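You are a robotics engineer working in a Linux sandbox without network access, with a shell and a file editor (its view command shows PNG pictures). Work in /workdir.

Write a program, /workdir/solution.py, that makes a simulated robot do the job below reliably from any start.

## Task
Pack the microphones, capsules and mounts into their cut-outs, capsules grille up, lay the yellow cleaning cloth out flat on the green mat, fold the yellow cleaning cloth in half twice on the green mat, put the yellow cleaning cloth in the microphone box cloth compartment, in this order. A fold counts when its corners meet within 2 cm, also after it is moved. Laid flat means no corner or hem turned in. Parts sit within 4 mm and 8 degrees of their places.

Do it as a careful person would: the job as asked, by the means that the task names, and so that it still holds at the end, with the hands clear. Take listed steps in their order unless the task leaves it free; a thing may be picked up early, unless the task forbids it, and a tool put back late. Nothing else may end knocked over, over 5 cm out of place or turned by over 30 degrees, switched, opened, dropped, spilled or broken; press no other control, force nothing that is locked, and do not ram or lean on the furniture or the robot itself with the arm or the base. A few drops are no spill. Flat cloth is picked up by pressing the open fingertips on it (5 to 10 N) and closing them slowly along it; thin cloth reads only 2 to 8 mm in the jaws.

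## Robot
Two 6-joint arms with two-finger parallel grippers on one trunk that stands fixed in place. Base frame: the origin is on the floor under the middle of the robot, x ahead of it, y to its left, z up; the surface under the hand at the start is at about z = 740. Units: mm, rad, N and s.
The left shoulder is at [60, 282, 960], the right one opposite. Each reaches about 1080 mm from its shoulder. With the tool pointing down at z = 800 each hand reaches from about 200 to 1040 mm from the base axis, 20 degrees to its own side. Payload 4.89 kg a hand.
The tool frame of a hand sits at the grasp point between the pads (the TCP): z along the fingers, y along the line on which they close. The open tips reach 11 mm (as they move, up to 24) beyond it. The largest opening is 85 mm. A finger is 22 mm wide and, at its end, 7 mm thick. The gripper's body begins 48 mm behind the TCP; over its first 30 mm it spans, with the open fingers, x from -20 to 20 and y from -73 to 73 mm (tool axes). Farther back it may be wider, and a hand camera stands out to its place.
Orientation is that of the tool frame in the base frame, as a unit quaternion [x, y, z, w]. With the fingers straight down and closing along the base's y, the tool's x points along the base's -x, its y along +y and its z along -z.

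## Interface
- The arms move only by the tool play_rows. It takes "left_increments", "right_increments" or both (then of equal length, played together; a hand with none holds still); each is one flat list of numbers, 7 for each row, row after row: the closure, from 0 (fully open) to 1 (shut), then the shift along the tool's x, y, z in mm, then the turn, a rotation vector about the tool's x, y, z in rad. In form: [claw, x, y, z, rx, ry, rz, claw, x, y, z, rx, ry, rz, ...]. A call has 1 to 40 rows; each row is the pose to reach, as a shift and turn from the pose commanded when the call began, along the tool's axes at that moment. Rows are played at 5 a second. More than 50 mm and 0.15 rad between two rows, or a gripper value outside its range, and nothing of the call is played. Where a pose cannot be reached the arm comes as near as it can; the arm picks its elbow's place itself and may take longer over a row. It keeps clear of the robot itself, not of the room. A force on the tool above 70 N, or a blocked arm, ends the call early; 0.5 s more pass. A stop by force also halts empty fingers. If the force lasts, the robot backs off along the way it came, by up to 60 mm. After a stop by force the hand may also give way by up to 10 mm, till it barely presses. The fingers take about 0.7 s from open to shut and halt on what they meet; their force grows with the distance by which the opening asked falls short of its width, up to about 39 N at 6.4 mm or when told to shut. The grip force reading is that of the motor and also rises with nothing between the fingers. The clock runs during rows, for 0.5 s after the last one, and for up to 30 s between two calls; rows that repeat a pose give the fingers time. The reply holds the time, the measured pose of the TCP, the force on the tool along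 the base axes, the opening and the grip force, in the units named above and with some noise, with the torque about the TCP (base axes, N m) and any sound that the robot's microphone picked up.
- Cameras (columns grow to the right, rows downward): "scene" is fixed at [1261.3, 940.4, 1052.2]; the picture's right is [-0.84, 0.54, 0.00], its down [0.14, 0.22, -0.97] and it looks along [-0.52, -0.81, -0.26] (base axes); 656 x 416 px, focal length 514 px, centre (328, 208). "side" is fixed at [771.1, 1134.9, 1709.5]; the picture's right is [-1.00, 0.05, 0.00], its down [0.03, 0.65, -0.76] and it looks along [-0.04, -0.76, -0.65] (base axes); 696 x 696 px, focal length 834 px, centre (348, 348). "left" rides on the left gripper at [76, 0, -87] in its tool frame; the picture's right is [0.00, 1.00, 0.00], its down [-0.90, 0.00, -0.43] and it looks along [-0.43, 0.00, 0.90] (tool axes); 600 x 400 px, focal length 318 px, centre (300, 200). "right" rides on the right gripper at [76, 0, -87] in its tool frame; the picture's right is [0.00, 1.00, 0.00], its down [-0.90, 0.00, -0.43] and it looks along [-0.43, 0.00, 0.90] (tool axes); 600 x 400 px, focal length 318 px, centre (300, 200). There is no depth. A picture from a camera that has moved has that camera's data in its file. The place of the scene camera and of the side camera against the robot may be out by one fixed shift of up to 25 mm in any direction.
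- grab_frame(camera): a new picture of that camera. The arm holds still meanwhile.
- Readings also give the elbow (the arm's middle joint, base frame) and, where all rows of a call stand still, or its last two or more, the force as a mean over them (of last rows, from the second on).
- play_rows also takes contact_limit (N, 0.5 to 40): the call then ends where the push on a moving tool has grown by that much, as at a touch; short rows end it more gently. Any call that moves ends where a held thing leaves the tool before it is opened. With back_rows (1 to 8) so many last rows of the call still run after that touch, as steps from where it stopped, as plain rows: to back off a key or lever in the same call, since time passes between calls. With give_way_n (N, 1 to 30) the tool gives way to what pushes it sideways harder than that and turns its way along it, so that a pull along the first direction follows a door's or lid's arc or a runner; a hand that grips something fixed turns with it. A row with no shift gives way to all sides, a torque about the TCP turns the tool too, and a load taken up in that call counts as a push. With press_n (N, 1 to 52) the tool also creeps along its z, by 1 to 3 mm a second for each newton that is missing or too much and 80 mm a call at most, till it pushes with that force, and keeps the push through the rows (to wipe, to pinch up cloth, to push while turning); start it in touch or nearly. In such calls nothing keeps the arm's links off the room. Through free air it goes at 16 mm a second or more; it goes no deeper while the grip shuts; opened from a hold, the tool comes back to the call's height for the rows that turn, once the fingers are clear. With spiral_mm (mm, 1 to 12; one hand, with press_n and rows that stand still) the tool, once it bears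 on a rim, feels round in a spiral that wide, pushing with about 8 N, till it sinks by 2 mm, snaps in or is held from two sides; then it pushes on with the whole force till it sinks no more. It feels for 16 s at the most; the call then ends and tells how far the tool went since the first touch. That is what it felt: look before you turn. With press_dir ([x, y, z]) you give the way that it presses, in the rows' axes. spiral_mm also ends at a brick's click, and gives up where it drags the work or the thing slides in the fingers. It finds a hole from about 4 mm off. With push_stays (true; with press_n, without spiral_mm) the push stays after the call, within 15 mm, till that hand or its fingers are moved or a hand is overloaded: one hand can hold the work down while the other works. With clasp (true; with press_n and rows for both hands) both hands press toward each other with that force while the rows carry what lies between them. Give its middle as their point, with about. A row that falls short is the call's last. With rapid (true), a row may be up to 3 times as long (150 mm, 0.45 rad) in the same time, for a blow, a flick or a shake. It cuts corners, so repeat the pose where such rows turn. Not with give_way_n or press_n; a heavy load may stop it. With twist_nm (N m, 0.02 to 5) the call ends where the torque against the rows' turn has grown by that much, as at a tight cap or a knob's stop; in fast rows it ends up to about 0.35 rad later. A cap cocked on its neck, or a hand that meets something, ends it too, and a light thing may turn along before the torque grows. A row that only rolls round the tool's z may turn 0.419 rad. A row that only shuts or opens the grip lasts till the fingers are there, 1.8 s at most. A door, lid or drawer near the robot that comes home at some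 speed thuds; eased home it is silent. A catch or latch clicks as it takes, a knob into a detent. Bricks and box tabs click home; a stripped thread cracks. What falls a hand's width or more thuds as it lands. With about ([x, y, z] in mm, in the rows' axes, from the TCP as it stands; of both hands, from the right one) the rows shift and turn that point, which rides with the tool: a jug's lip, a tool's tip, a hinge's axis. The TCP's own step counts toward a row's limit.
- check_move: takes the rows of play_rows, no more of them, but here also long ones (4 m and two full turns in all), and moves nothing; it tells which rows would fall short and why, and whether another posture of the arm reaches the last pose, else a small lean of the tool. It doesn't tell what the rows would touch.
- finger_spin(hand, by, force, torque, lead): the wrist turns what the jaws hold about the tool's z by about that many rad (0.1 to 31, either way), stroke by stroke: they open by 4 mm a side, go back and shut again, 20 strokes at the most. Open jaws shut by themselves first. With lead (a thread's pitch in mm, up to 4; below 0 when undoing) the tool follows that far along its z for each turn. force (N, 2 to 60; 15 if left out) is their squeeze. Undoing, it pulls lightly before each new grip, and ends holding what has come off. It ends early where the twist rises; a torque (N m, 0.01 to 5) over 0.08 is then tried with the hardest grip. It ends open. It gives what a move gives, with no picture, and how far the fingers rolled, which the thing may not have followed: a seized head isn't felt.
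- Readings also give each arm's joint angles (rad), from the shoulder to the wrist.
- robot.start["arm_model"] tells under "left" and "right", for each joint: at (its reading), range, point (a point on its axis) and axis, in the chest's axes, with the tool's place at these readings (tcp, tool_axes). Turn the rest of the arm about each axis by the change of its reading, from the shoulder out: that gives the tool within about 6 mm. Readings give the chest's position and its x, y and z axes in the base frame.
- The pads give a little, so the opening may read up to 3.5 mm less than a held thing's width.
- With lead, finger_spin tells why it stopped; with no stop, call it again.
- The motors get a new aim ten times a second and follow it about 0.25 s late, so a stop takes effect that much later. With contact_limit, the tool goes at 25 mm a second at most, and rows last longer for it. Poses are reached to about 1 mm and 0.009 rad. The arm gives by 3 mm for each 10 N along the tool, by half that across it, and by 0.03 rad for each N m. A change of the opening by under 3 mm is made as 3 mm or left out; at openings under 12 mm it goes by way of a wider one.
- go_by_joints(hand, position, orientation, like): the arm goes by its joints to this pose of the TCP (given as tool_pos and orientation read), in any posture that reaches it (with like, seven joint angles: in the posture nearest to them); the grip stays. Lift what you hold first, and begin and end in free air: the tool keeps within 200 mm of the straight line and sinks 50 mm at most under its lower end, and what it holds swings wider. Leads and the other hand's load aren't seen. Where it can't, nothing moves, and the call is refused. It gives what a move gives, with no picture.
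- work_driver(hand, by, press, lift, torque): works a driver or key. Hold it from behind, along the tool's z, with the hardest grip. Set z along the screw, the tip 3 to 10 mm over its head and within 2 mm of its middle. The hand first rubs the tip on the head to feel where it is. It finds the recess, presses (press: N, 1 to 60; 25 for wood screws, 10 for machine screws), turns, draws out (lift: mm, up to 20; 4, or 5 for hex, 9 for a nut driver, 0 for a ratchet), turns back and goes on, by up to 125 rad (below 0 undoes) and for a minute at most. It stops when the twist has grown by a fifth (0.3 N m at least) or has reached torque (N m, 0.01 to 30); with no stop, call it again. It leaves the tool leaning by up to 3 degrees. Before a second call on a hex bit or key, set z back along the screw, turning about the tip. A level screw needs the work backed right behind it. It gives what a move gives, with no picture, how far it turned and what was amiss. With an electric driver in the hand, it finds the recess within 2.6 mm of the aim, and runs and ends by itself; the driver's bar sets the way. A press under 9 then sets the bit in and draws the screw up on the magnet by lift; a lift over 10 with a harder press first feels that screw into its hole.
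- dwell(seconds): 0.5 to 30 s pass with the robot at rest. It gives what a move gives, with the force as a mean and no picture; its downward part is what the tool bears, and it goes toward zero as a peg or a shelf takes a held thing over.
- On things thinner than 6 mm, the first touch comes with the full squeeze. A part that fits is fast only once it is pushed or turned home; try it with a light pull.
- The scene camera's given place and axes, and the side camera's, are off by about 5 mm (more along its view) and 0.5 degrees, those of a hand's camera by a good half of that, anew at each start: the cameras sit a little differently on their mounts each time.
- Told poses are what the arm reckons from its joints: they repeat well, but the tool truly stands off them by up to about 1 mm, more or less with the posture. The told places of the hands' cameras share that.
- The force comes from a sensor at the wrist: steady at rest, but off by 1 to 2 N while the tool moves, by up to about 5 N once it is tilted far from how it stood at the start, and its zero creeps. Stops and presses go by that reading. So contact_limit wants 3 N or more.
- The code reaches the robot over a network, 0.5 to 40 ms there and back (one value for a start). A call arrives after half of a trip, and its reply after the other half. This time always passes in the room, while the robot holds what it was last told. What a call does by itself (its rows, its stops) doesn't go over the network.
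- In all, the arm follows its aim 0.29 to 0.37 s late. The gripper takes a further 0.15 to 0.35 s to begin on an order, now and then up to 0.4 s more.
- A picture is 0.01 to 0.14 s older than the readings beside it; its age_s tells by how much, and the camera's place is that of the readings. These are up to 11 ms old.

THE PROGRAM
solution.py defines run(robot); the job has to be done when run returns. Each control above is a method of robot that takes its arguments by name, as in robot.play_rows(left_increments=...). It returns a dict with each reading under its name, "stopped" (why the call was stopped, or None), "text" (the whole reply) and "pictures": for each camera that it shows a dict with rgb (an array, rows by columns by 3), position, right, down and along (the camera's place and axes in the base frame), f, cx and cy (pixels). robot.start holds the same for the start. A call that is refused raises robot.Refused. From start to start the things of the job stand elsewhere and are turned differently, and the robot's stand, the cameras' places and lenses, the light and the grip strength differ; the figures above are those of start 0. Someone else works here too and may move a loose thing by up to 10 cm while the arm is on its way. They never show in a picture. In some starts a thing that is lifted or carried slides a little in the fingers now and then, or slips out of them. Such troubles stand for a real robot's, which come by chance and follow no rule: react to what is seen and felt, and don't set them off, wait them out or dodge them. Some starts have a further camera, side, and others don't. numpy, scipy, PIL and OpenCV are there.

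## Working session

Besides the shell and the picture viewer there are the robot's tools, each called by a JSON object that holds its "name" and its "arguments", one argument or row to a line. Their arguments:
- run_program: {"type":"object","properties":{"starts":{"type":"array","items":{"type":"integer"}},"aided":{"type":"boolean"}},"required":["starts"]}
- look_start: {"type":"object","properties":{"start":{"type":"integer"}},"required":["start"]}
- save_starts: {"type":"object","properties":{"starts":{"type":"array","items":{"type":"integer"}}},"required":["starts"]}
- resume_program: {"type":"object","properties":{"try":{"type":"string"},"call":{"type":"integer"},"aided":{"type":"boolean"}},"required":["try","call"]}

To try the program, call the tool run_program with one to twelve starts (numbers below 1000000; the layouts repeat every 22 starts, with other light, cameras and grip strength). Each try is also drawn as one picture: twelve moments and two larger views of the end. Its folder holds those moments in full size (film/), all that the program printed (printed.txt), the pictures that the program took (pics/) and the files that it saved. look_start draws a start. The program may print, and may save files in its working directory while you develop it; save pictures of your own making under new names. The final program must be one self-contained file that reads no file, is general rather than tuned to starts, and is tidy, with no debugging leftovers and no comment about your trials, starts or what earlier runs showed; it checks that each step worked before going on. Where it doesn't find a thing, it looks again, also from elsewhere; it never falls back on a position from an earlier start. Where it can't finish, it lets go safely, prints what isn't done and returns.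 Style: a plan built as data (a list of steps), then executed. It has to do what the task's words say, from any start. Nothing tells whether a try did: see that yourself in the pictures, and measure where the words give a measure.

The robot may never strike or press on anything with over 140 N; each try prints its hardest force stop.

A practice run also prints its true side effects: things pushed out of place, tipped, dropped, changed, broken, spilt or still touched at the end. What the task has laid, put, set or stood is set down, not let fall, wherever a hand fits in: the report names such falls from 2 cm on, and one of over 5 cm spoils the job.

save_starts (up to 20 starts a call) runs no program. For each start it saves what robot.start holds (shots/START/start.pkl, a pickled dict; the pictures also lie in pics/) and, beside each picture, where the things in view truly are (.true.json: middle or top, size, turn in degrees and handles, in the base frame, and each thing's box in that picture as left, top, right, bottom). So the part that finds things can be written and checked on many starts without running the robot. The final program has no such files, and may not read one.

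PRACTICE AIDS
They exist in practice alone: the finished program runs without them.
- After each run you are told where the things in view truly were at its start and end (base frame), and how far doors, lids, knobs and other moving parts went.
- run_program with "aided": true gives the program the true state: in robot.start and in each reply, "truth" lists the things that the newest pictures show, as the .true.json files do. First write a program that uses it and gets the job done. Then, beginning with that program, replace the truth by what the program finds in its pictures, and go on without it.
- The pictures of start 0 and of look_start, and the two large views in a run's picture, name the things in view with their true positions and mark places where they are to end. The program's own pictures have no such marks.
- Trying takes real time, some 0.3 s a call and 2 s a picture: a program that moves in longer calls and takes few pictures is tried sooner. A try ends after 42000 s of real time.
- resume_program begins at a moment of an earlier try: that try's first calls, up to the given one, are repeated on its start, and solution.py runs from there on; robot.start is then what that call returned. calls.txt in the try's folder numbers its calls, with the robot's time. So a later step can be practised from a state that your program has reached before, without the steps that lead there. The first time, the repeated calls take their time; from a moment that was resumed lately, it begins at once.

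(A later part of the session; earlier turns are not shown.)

```bash
cd /workdir; cat src/motion.py src/cloth.py src/job2.py
```

```text
import itertools
from collections import namedtuple

import cv2
import numpy as np
from scipy import ndimage, optimize
from scipy.spatial.transform import Rotation

HANDS = ("left", "right")
UP = np.array([0.0, 0.0, 1.0])
TIP = 24.0            # the shut fingertips end this far beyond the TCP
FULL_OPEN = 85.0
TABLE = 740.0


def unit(v):
    return np.asarray(v, float) / max(np.linalg.norm(v), 1e-9)


def heading(angle):
    return np.array([np.cos(angle), np.sin(angle), 0.0])


def angle_of(v):
    return float(np.arctan2(v[1], v[0]))


def wrap(angle, period=2 * np.pi):
    return (angle + period / 2) % period - period / 2


def at(point, z):
    return np.array([point[0], point[1], z], float)


def turn(vector):
    return Rotation.from_rotvec(vector).as_matrix()


def tool_down(yaw, lean=0.0):
    """Tool axes with the camera looking toward `yaw`, the fingers leaning that way by `lean`."""
    return turn(UP * yaw) @ turn([0.0, -lean, 0.0]) @ np.diag([-1.0, 1.0, -1.0])


class Arm:
    """Geometry of one arm and the pose and opening that it was last told."""
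    LONGEST, SHORTEST, ROLL = 806.0, 170.0, 2.9

    def __init__(self, name, start):
        self.name = name
        points = np.array(start["arm_model"][name]["point"], float)
        self.base = points[0] + np.array(start["chest position"], float)
        self.offset = 135.0 * np.sign(points[0][1])
        self.opening = FULL_OPEN
        self.sync(start)

    def sync(self, reply):
        self.axes = Rotation.from_quat(reply[self.name + "_orientation"]).as_matrix()
        self.tip = np.array(reply[self.name + "_tool_pos"], float) + TIP * self.axes[:, 2]

    def bearing(self, point):
        return angle_of(point - self.base)

    def posture(self, tip, axes):
        """Distance from the shoulder to the wrist, and the roll of the last joint."""
        wrist = tip - (242.0 + TIP) * axes[:, 2] - self.base
        radius = max(np.hypot(wrist[0], wrist[1]), abs(self.offset))
        ahead = heading(angle_of(wrist) + np.arcsin(self.offset / radius))
        link = unit(np.cross(axes[:, 2], np.cross(UP, ahead)))
        wrist = wrist - 100.0 * link
        roll = np.arctan2(link @ axes[:, 1] * -1.0, -link @ axes[:, 0])
        span = np.hypot(wrist @ ahead, wrist[2])
        return (span if wrist @ ahead > 0 else 0.0), roll

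    def reaches(self, tip, axes, margin=0.0):
        span, roll = self.posture(tip, axes)
        return self.SHORTEST + margin <= span <= self.LONGEST - margin and abs(roll) <= self.ROLL

    def stretched(self, tip, axes):
        """The axes, leaned along the arm by as little as brings the tip within reach."""
        span = self.posture(tip, axes)[0]
        if self.SHORTEST <= span <= self.LONGEST:
            return axes
        hinge = np.cross(heading(self.bearing(tip)), UP) * (1.0 if span > self.LONGEST else -1.0)
        best, least = axes, np.inf
        for lean in np.arange(0.01, 1.0, 0.01):
            leaned = turn(hinge * lean) @ axes
            if leaned[2, 2] > -0.55:
                break
            span = self.posture(tip, leaned)[0]
            miss = max(span - self.LONGEST, self.SHORTEST - span)
            if miss < least:
                best, least = leaned, miss
            if miss <= 0:
                break
        return best

    def upright(self, point, yaw, wish=0.0, most=0.5):
        """The lean about the closing line, as near to the wish as may be, that reaches down to this point; or None."""
        for lean in sorted(np.arange(-most, most + 0.01, 0.02), key=lambda lean: abs(lean - wish)):
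            if all(self.reaches(point + UP * rise, tool_down(yaw, lean), 3.0) for rise in (0, 30)):
                return lean
        return None

    def body(self, tip, axes):
        """Balls (x, y, z, radius) that stand for the fingers, the camera, the wrist and the forearm."""
        balls = [np.r_[tip - back * axes[:, 2], radius] for back, radius in ((15, 25), (70, 45), (130, 50), (200, 50), (270, 55))]
        balls.append(np.r_[tip + axes @ [76.0, 0.0, -87.0 - TIP], 30.0])
        wrist = balls[4][:3]
        return np.array(balls + [np.r_[at(wrist + share * (self.base - wrist), wrist[2]), 55.0] for share in (0.15, 0.3, 0.5)])

    def spelled(self, tip, axes):
        """A pose as tip, lean and yaw; between two of them the roll goes the way round that the last joint allows."""
        lean = unit(np.cross(-UP, axes[:, 2])) * np.arccos(np.clip(-axes[2, 2], -1.0, 1.0))
        free = self.bearing(tip) + wrap(self.posture(tip, axes)[1])
        return np.r_[tip, lean, free + wrap(angle_of(-(turn(-lean) @ axes)[:, 0]) - free)]


class Halt(Exception):
    """A step cannot go on."""


class Rig:
    """Moves the fingertips of one or both hands through waypoints in the base frame."""

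    def __init__(self, robot):
        self.robot = robot
        self.reply = robot.start
        self.arms = {name: Arm(name, robot.start) for name in HANDS}
        for name, arm in self.arms.items():
            if self.read(name, "opening") < FULL_OPEN - 3:
                arm.opening = max(0.0, self.read(name, "opening") - 8.0 * (self.read(name, "grip_force") > 4))

    def read(self, hand, what):
        return self.reply[f"{hand}_{what}"]

    def apart(self, rows):
        """Whether the two arms keep clear of each other in all these poses (tip, axes)."""
        for left, right in zip(rows["left"], rows["right"]):
            one, other = self.arms["left"].body(*left[:2])[:, None], self.arms["right"].body(*right[:2])
            if (np.linalg.norm(one[..., :3] - other[:, :3], axis=2) - one[..., 3] - other[:, 3]).min() < 4.0:
                return False
        return True

    def rows(self, ways, step):
        """Rows (tip, axes, opening) for each hand; the hands pass their waypoints together."""
        last = {hand: (self.arms[hand].tip, self.arms[hand].axes, self.arms[hand].opening) for hand in ways}
        rows = {hand: [last[hand]] for hand in ways}
        for index in range(max(map(len, ways.values()))):
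            ends = {}
            for hand, way in ways.items():
                given = tuple(way[min(index, len(way) - 1)]) + (None, None)
                goal = tuple(old if new is None else new for old, new in zip(last[hand], given))
                ends[hand] = [np.r_[self.arms[hand].spelled(*pose[:2]), pose[2]] for pose in (last[hand], goal)]
                last[hand] = goal
            count = max(max(np.linalg.norm((end - start)[:3]) / step, np.linalg.norm((end - start)[3:7]) / 0.14, 1.0)
                        for start, end in ends.values())
            for share in np.linspace(0.0, 1.0, int(np.ceil(count - 1e-6)) + 1)[1:]:
                goals = {}
                for hand, (start, end) in ends.items():
                    mix = start + share * (end - start)
                    goals[hand] = mix[:3], self.arms[hand].stretched(mix[:3], turn(mix[3:6]) @ tool_down(mix[6])), mix[7]
                self.extend(rows, goals)
        return {hand: own[1:] for hand, own in rows.items()}

    @staticmethod
    def extend(rows, goals):
        """Adds each hand's goal to its rows, in as many steps as the robot needs."""
        starts = {hand: rows[hand][-1] for hand in goals}
        spins = {hand: Rotation.from_matrix(goals[hand][1] @ starts[hand][1].T).as_rotvec() for hand in goals}
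        count = int(max(max((np.linalg.norm(goals[hand][0] - starts[hand][0]) + TIP * np.linalg.norm(spin)) / 49.5,
                            np.linalg.norm(spin) / 0.148) for hand, spin in spins.items())) + 1
        for share in np.arange(1, count + 1) / count:
            for hand, (tip, axes, opening) in starts.items():
                rows[hand].append((tip + share * (goals[hand][0] - tip), turn(share * spins[hand]) @ axes,
                                   opening + share * (goals[hand][2] - opening)))

    def play(self, rows, **options):
        """Plays the rows and returns why they were stopped, or None."""
        for first in range(0, max(map(len, rows.values())), 40):
            increments = {}
            for hand, own in rows.items():
                arm, flat = self.arms[hand], []
                for tip, axes, opening in own[first:first + 40]:
                    flat.append(np.clip(1.0 - opening / FULL_OPEN, 0.0, 1.0))
                    flat.extend(arm.axes.T @ (tip - arm.tip - TIP * (axes[:, 2] - arm.axes[:, 2])))
                    flat.extend(Rotation.from_matrix(arm.axes.T @ axes).as_rotvec())
                increments[hand + "_increments"] = [float(value) for value in flat]
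            self.reply = self.robot.play_rows(**increments, **options)
            stopped = self.reply["stopped"]
            for hand, own in rows.items():
                arm = self.arms[hand]
                arm.tip, arm.axes, arm.opening = own[first:first + 40][-1]
                miss = np.linalg.norm(arm.tip - TIP * arm.axes[:, 2] - self.read(hand, "tool_pos"))
                if miss > 15.0 and not stopped:
                    stopped = f"the {hand} hand fell short"
            if stopped or "press_n" in options:
                for hand in rows:
                    self.arms[hand].sync(self.reply)
            if stopped:
                return stopped
        return None

    def move(self, step=45.0, hold=0, options=None, **ways):
        """ways: for each hand a list of (tip, axes, opening); None keeps what was before."""
        rows = self.rows(ways, step)
        return self.play({hand: own + own[-1:] * hold for hand, own in rows.items()}, **(options or {}))

    def picture(self, camera):
        return self.robot.grab_frame(camera=camera)["pictures"][camera]


# ---------------------------------------------------------------- the mat and the cloth

MAT_HALF = (185.0, 200.0)         # the mat's x points away from the robot, its y to the left
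SIDE = 292.0                      # of the square cloth


def find_mat(picture, around):
    """Pose of the mat and the share of its edge that the picture confirms."""
    def pattern(x, y):
        beyond = np.maximum(abs(x) - MAT_HALF[0], abs(y) - MAT_HALF[1])
        return [(beyond < 0) - 3.0 * ((beyond > 0) & (beyond < 30)), -3.0 * (beyond < 0)]

    pose = match(picture, around, 250, 0.0, ("green", "wood"), pattern)
    if pose is None:
        return None, 0.0
    outline = np.array(rectangle((0, 0), MAT_HALF, 10, 20, (0, 0), "red"))
    fits = [fit_outline([picture], outline, pose + [0, 0, yaw], (12, 6, 3))[:2] for yaw in (0, np.pi / 2)]
    pose, share = max(fits, key=lambda fit: fit[1])
    return pose + [0, 0, np.pi * (heading(pose[2]) @ at(pose, 0) < 0)], share


def yellow_area(picture, around, half=450.0, height=1.0):
    """The outline of the largest yellow area as points 1 mm apart, and whether all of it is in sight."""
    chart = Chart(picture, np.r_[around[:2], 0.0], half, height, half / 450.0)
    found = blobs(ndimage.binary_opening(chart.shows("yellow"), iterations=2), 1500)
    ground = chart.shows("green") | chart.shows("wood")
    if not found or not ground.any():
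        return None, False
    red, green, blue = np.moveaxis(chart.hue, 2, 0)
    pale = chart.seen & (green - blue > np.median((green - blue)[ground]) + 0.05) & (red - green < 0.8 * (green - blue))
    pale = ndimage.binary_closing(pale & ndimage.binary_dilation(found[0], iterations=40), iterations=2)
    mask = blobs(pale | found[0], 1)[0]
    contour = max(cv2.findContours(mask.astype(np.uint8), cv2.RETR_EXTERNAL, cv2.CHAIN_APPROX_NONE)[0], key=len)
    points = chart.point(ndimage.gaussian_filter1d(contour[::-1, 0].astype(float), 1.0, axis=0, mode="wrap"))
    way = np.r_[0, np.cumsum(np.linalg.norm(np.diff(points, axis=0), axis=1))]
    points = np.stack([np.interp(np.arange(way[-1]), way, axis) for axis in points.T], 1)
    return points, not (mask & ~ndimage.binary_erosion(chart.seen, iterations=3)).any()


def bare_table(picture, mat, box):
    """A chart round the mat, and its cells on which nothing but the box stands."""
    chart = Chart(picture, mat, 760.0, 0.0, 2.0)
    wood, light, warmth = chart.shows("wood"), chart.rgb.sum(2), cv2.blur(chart.hue[..., 0] - chart.hue[..., 2], (3, 3))
    beside = wood & (clearance(chart.points, box, BOX_HALF) < 100)
    bare = wood & (light > 0.5 * np.median(light[beside])) & (warmth > 0.7 * np.median(warmth[beside]))
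    bare |= clearance(chart.points, mat, MAT_HALF) < 8
    solid = placed(box, [(x * BOX_HALF[0], y * BOX_HALF[1], z) for x in (-1, 1) for y in (-1, 1) for z in (0, RIM + 8)])
    hull = cv2.convexHull(chart.cell(on_level(picture, project(picture, solid), TABLE)).round().astype(np.int32))
    hidden = cv2.fillConvexPoly(np.zeros(bare.shape, np.uint8), hull, 1)
    return chart, bare & ~chart.shows("yellow") | ndimage.binary_dilation(hidden, iterations=4)


Corner = namedtuple("Corner", "point out angle gap hems lengths")


def straight_run(points):
    """A point on, the direction of and the length of the straight line with which these points begin."""
    best = None
    for count in range(20, len(points), 4):
        part = points[5:count]
        middle = part.mean(0)
        along = np.linalg.svd(part - middle, full_matrices=False)[2][0]
        if best and abs((part - middle) @ np.cross(UP, along)).max() > 1.5 + 0.012 * count:
            break
        if count <= 40:
            line = middle, along * np.sign(along @ (part[-1] - part[0]))
        best = (*line, float(count))
    return best


def corners_of(outline):
    """The outline's tips; `gap` tells by how much a tip falls short of the point where its two sides meet."""
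    before, after = np.roll(outline, 16, 0) - outline, np.roll(outline, -16, 0) - outline
    bend = np.pi - np.arctan2(np.cross(after, before)[:, 2], (after * before).sum(1)) % (2 * np.pi)
    corners = []
    for index in np.flatnonzero((bend > 0.6) & (bend == ndimage.maximum_filter1d(bend, 25, mode="wrap"))):
        ahead = np.roll(outline, -index, 0)
        (first, one, long_one), (second, other, long_other) = (straight_run(way[:330]) for way in (ahead, ahead[::-1]))
        meet = first + one * np.cross(second - first, other)[2] / max(np.cross(one, other)[2], 0.2)
        out = unit(np.cross(other - one, UP)) * -1.0
        gap = (meet - ahead[0]) @ out
        point = meet if np.linalg.norm(meet - ahead[0]) < 5 else ahead[0]
        corners.append(Corner(point, out, np.arccos(np.clip(one @ other, -1, 1)), gap, (one, other), (long_one, long_other)))
    return corners


def edge_point(clockwise, distance):
    """The first point of the outline that lies so far from its beginning, as a tip that is no corner."""
    index = int(np.argmax(np.linalg.norm(clockwise - clockwise[0], axis=1) > distance))
    along = unit(clockwise[(index + 15) % len(clockwise)] - clockwise[index - 15])
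    return Corner(clockwise[index], np.cross(UP, along), np.pi, 0.0, (-along, along), (0.0, 0.0))


def trueness(corner):
    """From 0 to 1: how much the tip looks like a corner of the cloth itself."""
    square = np.exp(-((corner.angle - np.pi / 2) / 0.3) ** 2)
    sharp = np.exp(-(max(corner.gap - 2.0, 0.0) / 3.0) ** 2)
    return square * sharp * np.sqrt(np.minimum(corner.lengths, 80).sum() / 160)


def area_of(outline):
    return abs(np.cross(outline - outline[0], np.roll(outline, 1, 0) - outline[0])[:, 2].sum()) / 2


def quadrangle(outline, mat):
    """Corners where the sides of an open or folded cloth meet: near right, far right, far left and near left."""
    flat = within(mat, outline)[:, :2]
    rough = cv2.boxPoints(cv2.minAreaRect(np.float32(flat)))
    rough = rough[np.argsort([angle_of(point - rough.mean(0)) for point in rough])]
    lines = []
    for start, end in zip(np.roll(rough, 1, 0), rough):
        length = np.linalg.norm(end - start)
        along, off = ((flat - start) @ axis for axis in (unit(end - start), unit(end - start)[::-1] * [-1, 1]))
        near = flat[(abs(along - length / 2) < length / 2 - 15) & (abs(off) < 45)]
        dx, dy, x, y = cv2.fitLine(np.float32(near if len(near) > 10 else [start, end]), cv2.DIST_HUBER, 1.5, 0.01, 0.01).ravel()
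        lines.append(np.cross([x, y, 1.0], [x + dx, y + dy, 1.0]))
    meets = np.cross(lines, np.roll(lines, -1, 0))
    points = placed(mat, np.c_[meets[:, :2] / meets[:, 2:], np.zeros(4)])
    corners = []
    for point, *others in zip(points, np.roll(points, -1, 0), np.roll(points, 1, 0)):
        hems = [unit(other - point) for other in others]
        out = -unit(hems[0] + hems[1])
        corners.append(Corner(point, out, np.arccos(hems[0] @ hems[1]), -((outline - point) @ out).max(),
                              hems, [np.linalg.norm(other - point) for other in others]))
    return corners


class Job2(Job):
    mat = None
    cloth = None
    home = None

    def on_mat(self, x, y, z=0.0):
        return placed(self.mat, [x, y, z])

    def locate_mat(self):
        for picture in self.scan():
            chart = Chart(picture, np.array([650.0, 0, 0]), 700.0, 0.0, 5.0)
            for green in blobs(chart.shows("green"), 400)[:1]:
                around = chart.points[green].mean(0)
                mat, share = find_mat(self.look("left", around, 560), around)
                log("mat", mat, share)
                if share > 0.45:
                    self.mat = mat
                    return
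        raise Halt("the mat is not to be seen")

    # ------------------------------------------------------------ moving the box

    def parking(self):
        """The nearest pose for the box, over bare table, that leaves the mat free and the compartment within reach."""
        bare = False
        for y in (-500, -230):
            picture = self.look("right", self.on_mat(100, y), 520, self.mat[2] + np.pi / 2)
            chart, seen = bare_table(picture, self.mat, self.box)
            bare = bare | seen
        room = chart.scale * ndimage.distance_transform_edt(~ndimage.binary_propagation(
            ndimage.binary_opening(~bare, np.ones((2, 1))) | ndimage.binary_opening(~bare, np.ones((1, 2))), mask=~bare))
        rim = np.c_[np.array(rectangle((0, 0), BOX_HALF, 0, 25, (0, 0), "red"))[:, :2], np.zeros(44)]
        shifts = np.array([self.on_mat(x, y) - self.on_mat(0, 0) for x in range(-300, 451, 15) for y in range(-330, 100, 15)])
        best, least = None, np.inf
        for twist in np.radians(np.arange(-60, 61, 10)):
            def swept(points, share):
                return placed(self.box + [0, 0, share * twist], points) + share * shifts[:, None]

            cost = np.linalg.norm(shifts, axis=1) + 200 * abs(twist)
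            for share in (0.25, 0.5, 0.75, 1.0):
                cells = chart.cell(swept(rim, share))
                cost += 20 * np.maximum(14 * min(1, 2 * share) - sample(room.astype(np.float32), cells), 0).sum(1)
            x, y, _ = np.moveaxis(within(self.mat, swept(rim, 1.0)), 2, 0)
            cost += 10 * np.maximum(np.minimum(y + 238, 250 - x), 0).max(1)
            middle = swept([[0, COMPARTMENT, 0]], 1.0)[:, 0, :2]
            cost += 3 * sum(np.maximum(np.linalg.norm(middle - arm.base[:2], axis=1) - 820, 0) for arm in self.arms.values())
            if cost.min() < least:
                best, least = self.box + np.r_[shifts[cost.argmin(), :2], twist], cost.min()
        log("parking", within(self.mat, at(best, 0))[:2], (best - self.box)[:2], np.degrees(best[2] - self.box[2]), least)
        return best

    def shift_box(self, goal, tolerance):
        """Slides the box by its divider to this pose."""
        for attempt in range(5):
            self.inspect(attempt)
            goal = np.r_[goal[:2], self.box[2] + wrap(goal[2] - self.box[2])]
            miss = np.linalg.norm((goal - self.box)[:2]) + 150 * abs(goal[2] - self.box[2])
            log("box miss", miss)
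            if miss < tolerance:
                return

            def pose(box, side, lean):
                return placed(box, [0, DIVIDER, FOAM + 2.5 + 11 * abs(np.sin(lean))]), tool_down(box[2] + side, lean)

            choices = []
            for hand, arm in self.arms.items():
                for side in (0, np.pi):
                    for lean in np.arange(-0.5, 0.51, 0.05):
                        poses = [pose(self.box + share * (goal - self.box), side, lean) for share in (0, 0.33, 0.67, 1)]
                        rolls = np.array([arm.posture(*each)[1] for each in poses])
                        if np.ptp(rolls) < 2.5 and all(arm.reaches(tip + UP * rise, axes, 6) for tip, axes in poses for rise in (0, 55)):
                            choices.append((6 * abs(lean) + 0.1 * abs(rolls).max() + 0.8 * (hand not in self.errors), hand, side, lean))
            if not choices:
                break
            _, hand, side, lean = min(choices)
            tip, axes = pose(self.box, side, lean)
            self.go(hand, at(tip, TABLE + HOVER), axes)
            if hand in self.errors and not self.track_box(self.picture(hand)):
                continue
            tip, axes = pose(self.box, side, lean)
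            self.must(self.rig.move(step=10, hold=1, **{hand: [(at(tip, TABLE + 48), axes, 24.0)]}))
            if not self.rig.move(options={"contact_limit": 5}, **{hand: [(tip,)]}):
                self.rig.move(**{hand: [(None, None, 0.0)]})
                if 1.0 < self.rig.read(hand, "opening") < 8.0:
                    self.rig.move(step=12, hold=1, **{hand: [pose(goal, side, lean)]})
                    self.box = goal
            self.let_go(hand, 24.0)
        raise Halt("the box does not come to its place")

    # ------------------------------------------------------------ taking and laying the cloth

    def see_cloth(self):
        """The outline of the whole cloth, seen from above."""
        around = self.on_mat(0, 100) if self.cloth is None else self.cloth
        for attempt in range(6):
            yaw = self.mat[2] + (0.0, 0.7, -0.5)[attempt % 3]
            picture = self.look("left", around - 25 * heading(yaw), 540 + 25 * attempt, yaw)
            outline, whole = yellow_area(picture, around)
            if outline is None:
                around = self.on_mat(*[(0, 300), (200, 0), (-100, -200)][attempt % 3])
                continue
            self.cloth = (outline.min(0) + outline.max(0)) / 2
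            if whole and np.linalg.norm(self.cloth - around) < 120:
                return outline
            around = self.cloth
        raise Halt("the cloth is not to be seen")
```

```bash
cd /workdir; cat src/job.py src/dev.py exp10.py
```

```text
# ---------------------------------------------------------------- the job

GRIP_HEIGHT = {"microphone": 8.0, "capsule": 13.0, "mount": 15.5}     # fingertips over the part's underside
GRIP_WIDTH = {"microphone": 20.0, "capsule": 21.0, "mount": 12.0}
HOVER, CARRY = 78.0, 46.0                     # over the table: the open fingertips, a carried part
PROBES = [(0, 0), (1, 0), (-1, 0), (0, 1), (0, -1), (1, 1), (-1, -1), (1, -1), (-1, 1), (2, 0), (-2, 0), (0, 2), (0, -2)]


class Job:
    def __init__(self, robot):
        self.rig = Rig(robot)
        self.arms = self.rig.arms
        self.errors = {}
        self.box = None
        self.packed = set()
        self.outline = box_outline()

    # ------------------------------------------------------------ looking

    def rest_pose(self, hand):
        arm = self.arms[hand]
        return at(arm.base + [340.0, -0.1 * arm.base[1], 0.0], TABLE + 300), tool_down(0.0), FULL_OPEN

    def go(self, hand, tip, axes, opening=FULL_OPEN):
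        """Through free air to this pose, while the other hand goes to rest."""
        ways = {}
        for name, arm in self.arms.items():
            goal = (tip, axes, opening) if name == hand else self.rest_pose(name)
            if name != hand and np.linalg.norm(goal[0] - arm.tip) < 10:
                continue
            over = min(max(goal[0][2], arm.tip[2]), TABLE + 110)
            ways[name] = [(at(arm.tip, max(over, arm.tip[2])),), goal]
        self.must(self.rig.move(hold=2, **ways))
        self.arms[hand].sync(self.rig.reply)

    def must(self, stopped):
        if stopped:
            raise Halt(stopped)

    def picture(self, hand):
        picture = dict(self.rig.picture(hand), opening=self.arms[hand].opening)
        return remounted(picture, self.errors.get(hand, np.zeros(6)))

    def look(self, hand, target, height, yaw=None):
        """A picture from so high over the table, with the target in the middle of the free view."""
        arm = self.arms[hand]
        bearing = arm.bearing(at(target, 0))
        views = []
        for lean, lower in itertools.product(np.arange(-0.3, 0.61, 0.03), (0, 40, 80, 120, 200)):
            axes = turn(np.cross(heading(bearing), UP) * lean) @ tool_down(bearing if yaw is None else yaw, -0.1)
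            ray = axes @ unit([-0.215, 0.0, 1.0])
            tip = at(target, TABLE) + ray * max(height - lower, 200) / ray[2] - axes @ [76.0, 0.0, -87.0 - TIP]
            views.append((abs(lean) + lower / 250 + 9 * (not arm.reaches(tip, axes, 8.0)), tip, axes))
        _, tip, axes = min(views, key=lambda view: view[0])
        self.go(hand, tip, axes)
        return self.picture(hand)

    def scan(self):
        """Pictures of the table from high up near the robot, one after the other."""
        for hand, yaw, lean in [("left", -0.4, 0.15), ("right", 0.3, 0.15), ("left", 0.4, 0.15),
                                ("right", -0.4, 0.15), ("left", -1.2, -0.2), ("left", 1.2, -0.2)]:
            self.go(hand, at(self.arms[hand].base * [1, 0.55, 1] + [440.0, 0, 0], TABLE + 430), tool_down(yaw, lean))
            yield self.picture(hand)

    def nearer_hand(self, point):
        return min(HANDS, key=lambda hand: np.linalg.norm((point[:2] - self.arms[hand].base[:2])) - 120 * (hand == "left"))

    def locate_box(self):
        for picture in self.scan():
            rough = find_box(picture, [650, 0], 600)
            if rough is None:
                continue
            near = self.look(self.nearer_hand(rough), rough, 400)
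            rough = find_box(near, rough, 150)
            if rough is not None:
                self.box, share, _ = fit_outline([near], self.outline, rough, (8, 4, 2))
                log("box", self.box, share)
                if share > 0.6:
                    return near
        raise Halt("the box is not to be seen")

    def calibrate(self, hand):
        """Finds how the hand's camera truly sits, from views of the box with the hand turned and shifted."""
        arm = self.arms[hand]
        for _ in range(3):
            spot = placed(self.box, [0, -70, HOVER])
            ahead = heading(arm.bearing(spot))
            while arm.posture(spot, tool_down(0.0))[0] > arm.LONGEST - 25:
                spot = spot - 10 * ahead
            aside, pictures = 80 * np.cross(UP, ahead), []
            for shift, yaw in [(0, -1.7), (aside + 60 * UP, 0), (0, 0), (60 * UP - aside, 0), (0, 1.7)]:
                self.go(hand, spot + shift, tool_down(angle_of(ahead) + yaw))
                pictures.append(self.picture(hand))
            box, share, error = fit_outline(pictures, self.outline, self.box, (14, 7, 3, 2), True)
            log("calib", hand, box[:2], np.degrees(box[2]).round(2), round(share, 2), error[:3], np.degrees(error[3:]).round(2).tolist())
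            if share > 0.7:
                self.box, self.errors[hand] = box, error
                return
            self.locate_box()
        raise Halt("the views of the box do not agree")

    def track_box(self, picture):
        """Updates the box's pose; False if the picture does not show it where it was."""
        box, share, _ = fit_outline([picture], self.outline, self.box, (5, 3, 2))
        log("track", (box - self.box)[:2], np.degrees(box[2] - self.box[2]).round(2), round(share, 2))
        if share > 0.4:
            self.box = box
        return share > 0.4

    def inspect(self, attempt=0):
        """A picture of the whole box; each further attempt looks from elsewhere."""
        hand = min(self.errors, key=lambda name: np.linalg.norm(self.arms[name].base[:2] - self.box[:2]))
        bearing = self.arms[hand].bearing(at(self.box, 0))
        yaw = bearing + wrap(self.box[2] - bearing, np.pi) + (0.0, 1.2, -1.2)[attempt % 3]
        picture = self.look(hand, self.box, 340 + 60 * (attempt % 2), yaw)
        if not self.track_box(picture):
            self.locate_box()
            picture = self.look(hand, self.box, 340, yaw)
            self.track_box(picture)
        return picture

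    # ------------------------------------------------------------ packing

    def plan_grasp(self, part, goal, others):
        """Hand, tool yaw at the part, tool yaw at the goal, and lean."""
        if part.kind == "capsule":
            yaws = np.radians(np.arange(0, 360, 15))
            pairs = [(yaw, yaw + more) for yaw in yaws for more in (0.0, 0.5, -0.5, 1.0, -1.0)]
        else:
            pairs = [(part.pose[2] + first, goal[2] + second) for first in (0, np.pi) for second in (0, np.pi)]
        best, least = None, np.inf
        for hand, arm in self.arms.items():
            tips = at(part.pose, TABLE + 16), at(goal, TABLE + 16)
            for yaws in pairs:
                for lean in sorted(np.arange(-0.5, 0.51, 0.05), key=abs):
                    if all(arm.reaches(tip + UP * rise, tool_down(yaw, lean), 6.0)
                           for tip, yaw in zip(tips, yaws) for rise in (0, 60)):
                        rolls = [arm.posture(tip, tool_down(yaw, lean))[1] for tip, yaw in zip(tips, yaws)]
                        cost = (6 * abs(lean) + 0.5 * abs(rolls[1] - rolls[0]) + 0.1 * np.abs(rolls).sum()
                                + 0.8 * (hand not in self.errors) + 0.1 * (hand == "right")
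                                + 0.5 * max(0.0, 8.0 - self.finger_room(part, yaws[0], others)))
                        if cost < least:
                            best, least = (hand, *yaws, lean), cost
                        break
        if best is None:
            raise Halt(f"the {part.kind} is out of reach")
        return best

    def finger_room(self, part, yaw, others):
        """The gap that is left beside the fingers when they touch the part."""
        width = GRIP_WIDTH[part.kind] / 2 + 7.0
        corners = placed(np.r_[part.pose[:2], yaw], [(x, y, 0) for x in (-11, 0, 11) for y in (-width, width)])
        gaps = [clearance(corners, other.pose, np.divide(SIZES[other.kind][:2], 2)).min() for other in others]
        if part.level + GRIP_HEIGHT[part.kind] < RIM + 2:
            x, y, _ = within(self.box, corners).T
            walls = abs(clearance(corners, self.box, np.add(INNER_HALF, 3))) - 3
            gaps += [walls.min(), np.where(abs(x) < INNER_HALF[0], abs(y - DIVIDER) - 3, np.inf).min()]
        return min(gaps, default=np.inf)

    def cut_out(self, kind, index):
        x, y, yaw = CUT_OUTS[kind][index]
        return np.r_[placed(self.box, [x, y, 0])[:2], self.box[2] + yaw]

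    def seated(self, picture, kind, index):
        """Whether the picture shows the part's top just where it is when the part sits in this cut-out."""
        goal = self.cut_out(kind, index)
        pose, share, _ = fit_outline([picture], top_outline(kind, FLOOR), goal, (4, 3, 2))
        marks = {"microphone": [(x, 0) for x in range(-40, 41, 10)], "mount": [(0, 0), (2, 0), (-2, 0)],
                 "capsule": [9.6 * heading(angle)[:2] for angle in np.arange(12) * np.pi / 6]}[kind]
        top = placed(pose, [[(*mark, FLOOR + SIZES[kind][2]) for mark in marks]])
        foam = placed(self.box, [[(x, -103.5, FOAM) for x in range(-100, 101, 10)]])
        red = picture["rgb"][..., 0].astype(np.float32)
        pixels = project(picture, foam)
        glow = np.median(sample(red, project(picture, top))) / np.median(sample(red, pixels)[in_sight(picture, pixels)])
        log("seated?", kind, index, (pose - goal)[:2], round(share, 2), round(glow, 2))
        return np.linalg.norm((pose - goal)[:2]) < 2.5 and share > 0.55 and glow > 1.2

    def pack(self, kind, index):
        for attempt in range(8):
            parts = find_parts(self.inspect(attempt), self.box)
            goal = self.cut_out(kind, index)
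            packed = [self.cut_out(kind, other) for name, other in self.packed if name == kind]
            loose = [part for part in parts if part.kind == kind
                     and all(np.linalg.norm(part.pose[:2] - pose[:2]) > 8 for pose in packed)]
            if not loose:
                continue
            part = min(loose, key=lambda part: np.linalg.norm(part.pose[:2] - goal[:2]))
            if self.transfer(part, index, [other for other in parts if other is not part]):
                self.packed.add((kind, index))
                return
        raise Halt(f"the {kind} did not go into its cut-out")

    def transfer(self, part, index, others):
        """One try at bringing the part into its cut-out; tells whether it sits there."""
        kind, rig = part.kind, self.rig
        for _ in range(3):
            hand, yaw, last_yaw, lean = self.plan_grasp(part, self.cut_out(kind, index), others)
            if hand not in self.errors:
                self.calibrate(hand)
            arm, planned = self.arms[hand], part
            self.go(hand, at(part.pose, TABLE + HOVER + part.level - FLOOR), tool_down(yaw, lean))
            picture = self.picture(hand)
            if not self.track_box(picture):
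                return False
            if np.linalg.norm(part.pose[:2] - self.cut_out(kind, index)[:2]) < 6 and self.seated(picture, kind, index):
                return True
            near = [seen for seen in find_parts(picture, self.box)
                    if seen.kind == kind and np.linalg.norm(seen.pose[:2] - part.pose[:2]) < 15]
            if not near:
                return False
            part = near[0]
            twist = 0.0 if kind == "capsule" else wrap(part.pose[2] - planned.pose[2], np.pi)
            if abs(twist) < 0.15:
                break
        last_yaw -= self.box[2]
        grip = GRIP_HEIGHT[kind] + 11 * abs(np.sin(lean))
        spare = np.clip(2 * self.finger_room(part, yaw + twist, others) - 4, 6, 16)
        tip, axes = at(part.pose, TABLE + part.level + grip), tool_down(yaw + twist, lean)
        log("grasp", kind, hand, np.degrees([yaw, twist, lean]), spare, within(self.box, tip))
        self.must(rig.move(step=8, hold=1, **{hand: [(at(tip, TABLE + part.level + 40), axes, GRIP_WIDTH[kind] + spare)]}))
        arm.sync(rig.reply)
        stopped = rig.move(hold=1, options={"contact_limit": 5}, **{hand: [(tip, axes)]})
        if not stopped:
            rig.move(**{hand: [(None, None, 0.0)]})
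            arm.sync(rig.reply)
        if stopped or abs(rig.read(hand, "opening") - GRIP_WIDTH[kind]) > 4:
            self.let_go(hand, GRIP_WIDTH[kind] + spare)
            return False
        ahead = heading(yaw + twist) @ at(arm.tip - at(part.pose, 0), 0)
        grip = arm.tip[2] - TABLE - part.level
        goal = at(self.cut_out(kind, index), TABLE + CARRY + grip)
        last_axes = tool_down(last_yaw + self.box[2], lean)
        stopped = rig.move(step=22, hold=2, **{hand: [(at(arm.tip, goal[2]),), (goal, last_axes)]})
        if rig.read(hand, "opening") < GRIP_WIDTH[kind] - 5:
            log("lost it")
            self.let_go(hand, 30.0)
            return False
        if not stopped and self.track_box(self.picture(hand)):
            goal = at(self.cut_out(kind, index), TABLE + FLOOR + grip) + ahead * heading(last_yaw + self.box[2])
            if self.insert(hand, goal, tool_down(last_yaw + self.box[2], lean), max(0.0, FOAM - FLOOR + 0.5 - GRIP_HEIGHT[kind])):
                self.let_go(hand, GRIP_WIDTH[kind] + 9)
                self.go(hand, at(goal, TABLE + HOVER), arm.axes)
                picture = self.picture(hand)
                return self.track_box(picture) and self.seated(picture, kind, index)
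        log("put back")
        self.must(rig.move(step=22, **{hand: [(at(arm.tip, TABLE + CARRY + grip),), (at(tip, TABLE + CARRY + grip), axes)]}))
        rig.move(step=3, options={"contact_limit": 4}, **{hand: [(tip,)]})
        self.let_go(hand, GRIP_WIDTH[kind] + spare)
        return False

    def insert(self, hand, tip, axes, shy):
        """Lowers the held part into its cut-out, feeling round for it; tells whether it went in."""
        arm, depth = self.arms[hand], FOAM - FLOOR
        if self.rig.move(step=10, hold=2, options={"contact_limit": 5}, **{hand: [(tip + UP * (depth + 4), axes)]}):
            log("early touch", arm.tip - tip)
        else:
            arm.sync(self.rig.reply)
        for x, y in PROBES:
            goal = tip + 0.9 * (x * unit(at(axes[:, 0], 0)) + y * axes[:, 1])
            if x or y:
                self.rig.move(hold=1, **{hand: [(arm.tip + UP * 2.5,), (at(goal, arm.tip[2] + 2.5), axes)]})
            self.rig.move(step=1.2, options={"contact_limit": 3.5},
                          **{hand: [(at(goal, arm.tip[2] - 0.5), axes), (goal + UP * shy,)]})
            log("probe", x, y, np.array(self.rig.read(hand, "tool_pos")) + TIP * axes[:, 2] - tip, self.rig.read(hand, "ft_torque"))
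            if arm.tip[2] - tip[2] < depth - 3.5:
                return True
        return False

    def let_go(self, hand, opening):
        arm = self.arms[hand]
        self.rig.move(**{hand: [(None, None, opening)]})
        self.rig.move(step=15, **{hand: [(at(arm.tip, max(arm.tip[2], TABLE + 55)),)]})


import pickle, time, io
np.set_printoptions(precision=1, suppress=True, linewidth=200, legacy='1.25')
_T0 = time.time()
_LOG = open("log.txt", "w")
def log(*a):
    print(*a, file=_LOG, flush=True)
class DevRobot:
    def __init__(s, robot):
        s.r = robot; s.start = dict(robot.start); s.start.setdefault('arm_model', {'left': {'point': [[60, 420, 0]]}, 'right': {'point': [[60, -420, 0]]}}); s.Refused = robot.Refused; s.n = 0; s.truth = robot.start.get("truth"); s.t = 0; s.last = robot.start; s.calls = 0
    def __getattr__(s, name):
        f = getattr(s.r, name)
        def g(**kw):
            r = f(**kw); s.calls += 1
            if r.get("truth"): s.truth = r["truth"]
            if "time" in r:
                s.t = r["time"]; s.last = r
                hs = [h for h in HANDS if h + "_increments" in kw]
                log(f"  #{s.calls} t={s.t} n={max([len(kw[h+'_increments'])//7 for h in hs] or [0])}", *[f"{h[0]} {r[h+'_tool_pos']} F{r[h+'_force']} o{r[h+'_opening']} g{r[h+'_grip_force']}" for h in hs], *([r["stopped"][:150]] if r["stopped"] else []), *[f"{k}: {v}" for k, v in r.items() if "sound" in k or "short" in k or "heard" in k])
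            if name == "grab_frame":
                s.n += 1
                p = r["pictures"][kw["camera"]]
                d = {k: v for k, v in p.items() if k != "rgb"}
                d.update(png=cv2.imencode(".png", p["rgb"])[1], truth=r.get("truth"), reading={k: v for k, v in s.last.items() if k not in ("pictures", "text", "truth")}, call=s.calls)
                pickle.dump(d, open(f"p{s.n:03d}_{kw['camera']}.pkl", "wb"))
                c = s.thing("yellow cleaning cloth")
                log(f"  #{s.calls} pic p{s.n:03d} {kw['camera']}", *([np.array(c[0]["own_corners"]).astype(int).tolist(), c[0]["lies_open"], c[0]["top_z"]] if c and r.get("truth") else []))
            return r
        return g
    def thing(s, name):
        return [x for x in (s.truth or []) if x["name"] == name]

import random as _random
STARTS={532.7:0,620.8:1,571.5:2,705.3:3,514.4:4,532.4:5,729.7:6,623.9:7,548.2:8,607.4:9,575.7:10,631.0:11,632.1:12,564.6:13,614.0:14,542.8:15,628.9:16,604.0:17,590.1:18,580.9:19,672.7:20,629.4:21}
ORDER=[0,2,7,9,10,14,15,17,20,3,5,12]
V={}
def variants(robot):
    s=STARTS.get(robot.start['left_tool_pos'][0],0); k=ORDER.index(s) if s in ORDER else s%12
    V.update(steps=[2,1][k%2],least={1:0.25,2:2.6,4:5.5},closeups=True,lift=[35,35,250][k%3],across=[0,1][k//2%2],slack=6,h0=0.5,h1=0.7,h2=1.0,deeper={1:0,2:4,4:6},
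      f1=[1,1,0][k%3],f2=['two','two','K','two',45,'two',70,'K','two',45,70,'two'][k],carry=['K','two','centre'][k//2%3],iron=k%2==0)
    log('VAR',s,V)
def truth(job):
    T=job.rig.robot.thing('yellow cleaning cloth')
    return (within(job.mat,np.array(T[0]['own_corners'],float)),T[0]['lies_open'],T[0]['top_z']-740) if T else (np.zeros((4,3)),0,0)
def stage(job,name,outline=None):
    c,o,z=truth(job)
    d=dict(name=name,pic=job.rig.robot.n,t=job.rig.robot.t,true=c.round().tolist(),open=o,top=z)
    if outline is not None:
        q=quadrangle(outline,job.mat); d.update(area=round(area_of(outline)/292**2,3),quad=[within(job.mat,k.point)[:2].round().tolist() for k in q],gaps=[round(k.gap,1) for k in q])
    log('STAGE',d)
def good(job,outline):
    if area_of(outline)/292**2<0.975: return False
    q=quadrangle(outline,job.mat); P=within(job.mat,np.array([k.point for k in q]))
    return all(280<k.lengths[0]<310 and abs(k.angle-np.pi/2)<0.09 and k.gap<12 for k in q) and abs(P[0,1]-RIGHT_HEM)<22 and abs(P[1,1]-RIGHT_HEM)<25 and abs(P[0,0]-job.front())<22 and abs(P[3,0]-job.front())<22
def iron(job,outline):
    c,_,_=truth(job); rig=job.rig; done=0
    for k in quadrangle(outline,job.mat):
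        j=np.linalg.norm(c[:,:2]-within(job.mat,k.point)[:2],axis=1).argmin()
        if c[j,2]<5 or done>=2: continue
        g=job.grips('left',k,angle_of(k.out))
        if not g: continue
        done+=1; ax=tool_down(g[0].yaw,g[0].lean); P=lambda d,h: job.low('left',k.point+k.out*d,ax,h)
        rig.move(left=[(k.point-k.out*45+UP*90,ax,0.),P(-45,30),P(-45,2.5),P(-45,2.5)]+[P(d,2.5) for d in range(-36,19,9)]+[P(18,15),P(10,60)],hold=2)
        rig.picture('left'); z1=truth(job)[0][j]
        rig.move(left=[P(-35,30),P(-35,4),P(-20,4),P(-6,4)],hold=1); a=job.arms['left']
        rig.play({'left':[(a.tip,a.axes,0.)]*6},press_n=8); rig.move(step=20,left=[(a.tip+UP*60,)],hold=2)
        rig.picture('left'); log('IRON',j,c[j],'sweep',z1,'press',truth(job)[0][j])
    return done
def fold2(job,q):
    X=heading(job.mat[2]); Y=np.cross(UP,X); rig=job.rig
    if V['f2']!='two':
        a,b=q[0],q[3]
        if V['f2']!='K':
            a=a._replace(point=a.point+V['f2']*a.hems[0],out=-a.hems[1]); b=b._replace(point=b.point+V['f2']*b.hems[1],out=-b.hems[0])
        g=job.fold({'left':(a,b)},2,0)
        return g and job.turn_over(g,{'left':b},2)
    shift=Y*(-55-within(job.mat,q[3].point)[1])
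    goals={'left':q[3]._replace(point=q[3].point+shift),'right':q[2]._replace(point=q[2].point+shift)}
    g=job.fold({'left':(q[0],goals['left']),'right':(q[1],goals['right'])},2,1)
    if not g: return False
    dy=-235-within(job.mat,job.arms['left'].tip)[1]
    rig.move(step=25,hold=3,**{h:[(at(a.tip+Y*dy*0.3,TABLE+70),),(at(a.tip+Y*dy,TABLE+130),)] for h,a in job.arms.items()})
    pic=job.picture('left'); rig.picture('right'); stage(job,'drag')
    o,_=yellow_area(pic,goals['left'].point,200.,2.)
    cs=[k for k in corners_of(o) if k.out@goals['left'].out>0.85 and np.linalg.norm(k.point-goals['left'].point)<60] if o is not None else []
    if cs:
        k=min(cs,key=lambda k:np.linalg.norm(k.point-goals['left'].point)); d=at(k.point-goals['left'].point,0); log('SEEN',within(job.mat,k.point),k.gap)
    else:
        c=truth(job)[0]; d=at(job.on_mat(*c[np.argsort(-c[:,1])[:2]].mean(0))-goals['left'].point,0); log('SEEN no')
    goals={h:k._replace(point=k.point+d) for h,k in goals.items()}
    return job.turn_over(g,goals,2,False)
def carry(job,q):
    job.inspect(); centre=np.mean([k.point for k in q],0); goal=placed(job.box,[0,66,0])
    base=wrap(job.box[2]-angle_of(q[1].point-q[0].point+q[2].point-q[3].point),np.pi/2); best=[]
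    for take in ({'K':{'left':q[3]},'centre':{'left':q[1]},'two':{'left':q[0],'right':q[1]}}[V['carry']],{'left':q[3]}):
        way=unit(sum(k.out for k in take.values()))
        for k in (0,1,-1,2):
            R=turn(UP*(base+k*np.pi/2))
            aims={h:(c,angle_of(way),V['deeper'][4],goal+R@(c.point-centre),R@c.out) for h,c in take.items()}
            g=job.choose(aims,False)
            if g: best.append((sum(x.cost for x in g.values())+0.4*abs(wrap(base+k*np.pi/2))+0.3*((R@way)@heading(job.box[2]+np.pi/2)),g,aims,R@way))
        if best: break
    if not best: log('no carry'); return False
    _,g,aims,way=min(best,key=lambda b:b[0])
    if not job.pinch(g,4): return False
    L=172 if len(g)==1 else 114
    lands={h:job.landing(g[h],*aims[h][3:],False) for h in g}
    ways={h:[(at(job.arms[h].tip+0.25*L*unit(centre-g[h].tip)*(len(g)==1),TABLE+L*0.6),),(at(job.arms[h].tip,TABLE+L+80),),(l.spot-way*(L+75)+UP*(L+80),l.axes),(l.spot-way*30+UP*(FLOOR+40),)] for h,l in lands.items()}
    log('CARRY',list(g),within(job.box,goal+way)[:2]-[0,66])
    return job.lay(ways,lands,FLOOR+4*LAYER+1.5)
def main(robot):
    job=Job2(robot); variants(robot); rnd=_random.Random(1)
    job.locate_box(); job.calibrate('left'); home=job.box.copy(); job.locate_mat()
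    job.shift_box(job.parking(),15)
    for it in range(9):
        outline=job.see_cloth(); stage(job,'look',outline)
        if good(job,outline): break
        if it==8 or robot.t>400: return
        corners=corners_of(outline)
        if area_of(outline)>0.9*292**2: corners=[k._replace(gap=min(k.gap,2.),point=k.point-k.out*max(0,k.gap-5)) for k in quadrangle(outline,job.mat)]
        if not any(job.spread(l,r) for w,l,r in job.pairs(corners,rnd) if w>0.75):
            any(job.fetch(c) for c in sorted(corners,key=lambda c:-trueness(c)-0.15*rnd.random()+max(0,np.linalg.norm((c.point-job.arms['left'].base)[:2])-900)/250))
    if V['iron'] and iron(job,outline): outline=job.see_cloth(); stage(job,'ironed',outline)
    q=quadrangle(outline,job.mat); goals={'left':q[3],'right':q[0]}
    g=job.fold({'left':(q[2],q[3]),'right':(q[1],q[0])},1,V['f1'])
    if not g or not job.turn_over(g,goals,1): log('fold1 failed'); return
    job.cloth=job.cloth-70*heading(job.mat[2]); outline=job.see_cloth(); stage(job,'fold1',outline); q=quadrangle(outline,job.mat)
    job.look('left',q[3].point,230,job.mat[2]); job.look('left',q[0].point,230,job.mat[2])
    if not fold2(job,q): log('fold2 failed'); job.see_cloth(); stage(job,'fail2'); return
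    job.cloth=job.cloth-40*heading(job.mat[2]+np.pi/2); outline=job.see_cloth(); stage(job,'fold2',outline); q=quadrangle(outline,job.mat)
    job.look('left',job.cloth,300,job.mat[2])
    ok=carry(job,q); job.inspect(); stage(job,'carry')
    job.shift_box(home,4); stage(job,'end'); c=truth(job)[0]; print('done',ok,np.linalg.norm(c[:,None]-c,axis=2).max().round())
def run(robot):
    try: main(DevRobot(robot))
    except Exception as e:
        import traceback; log(traceback.format_exc()); print('EXC',repr(e)[:100])
```

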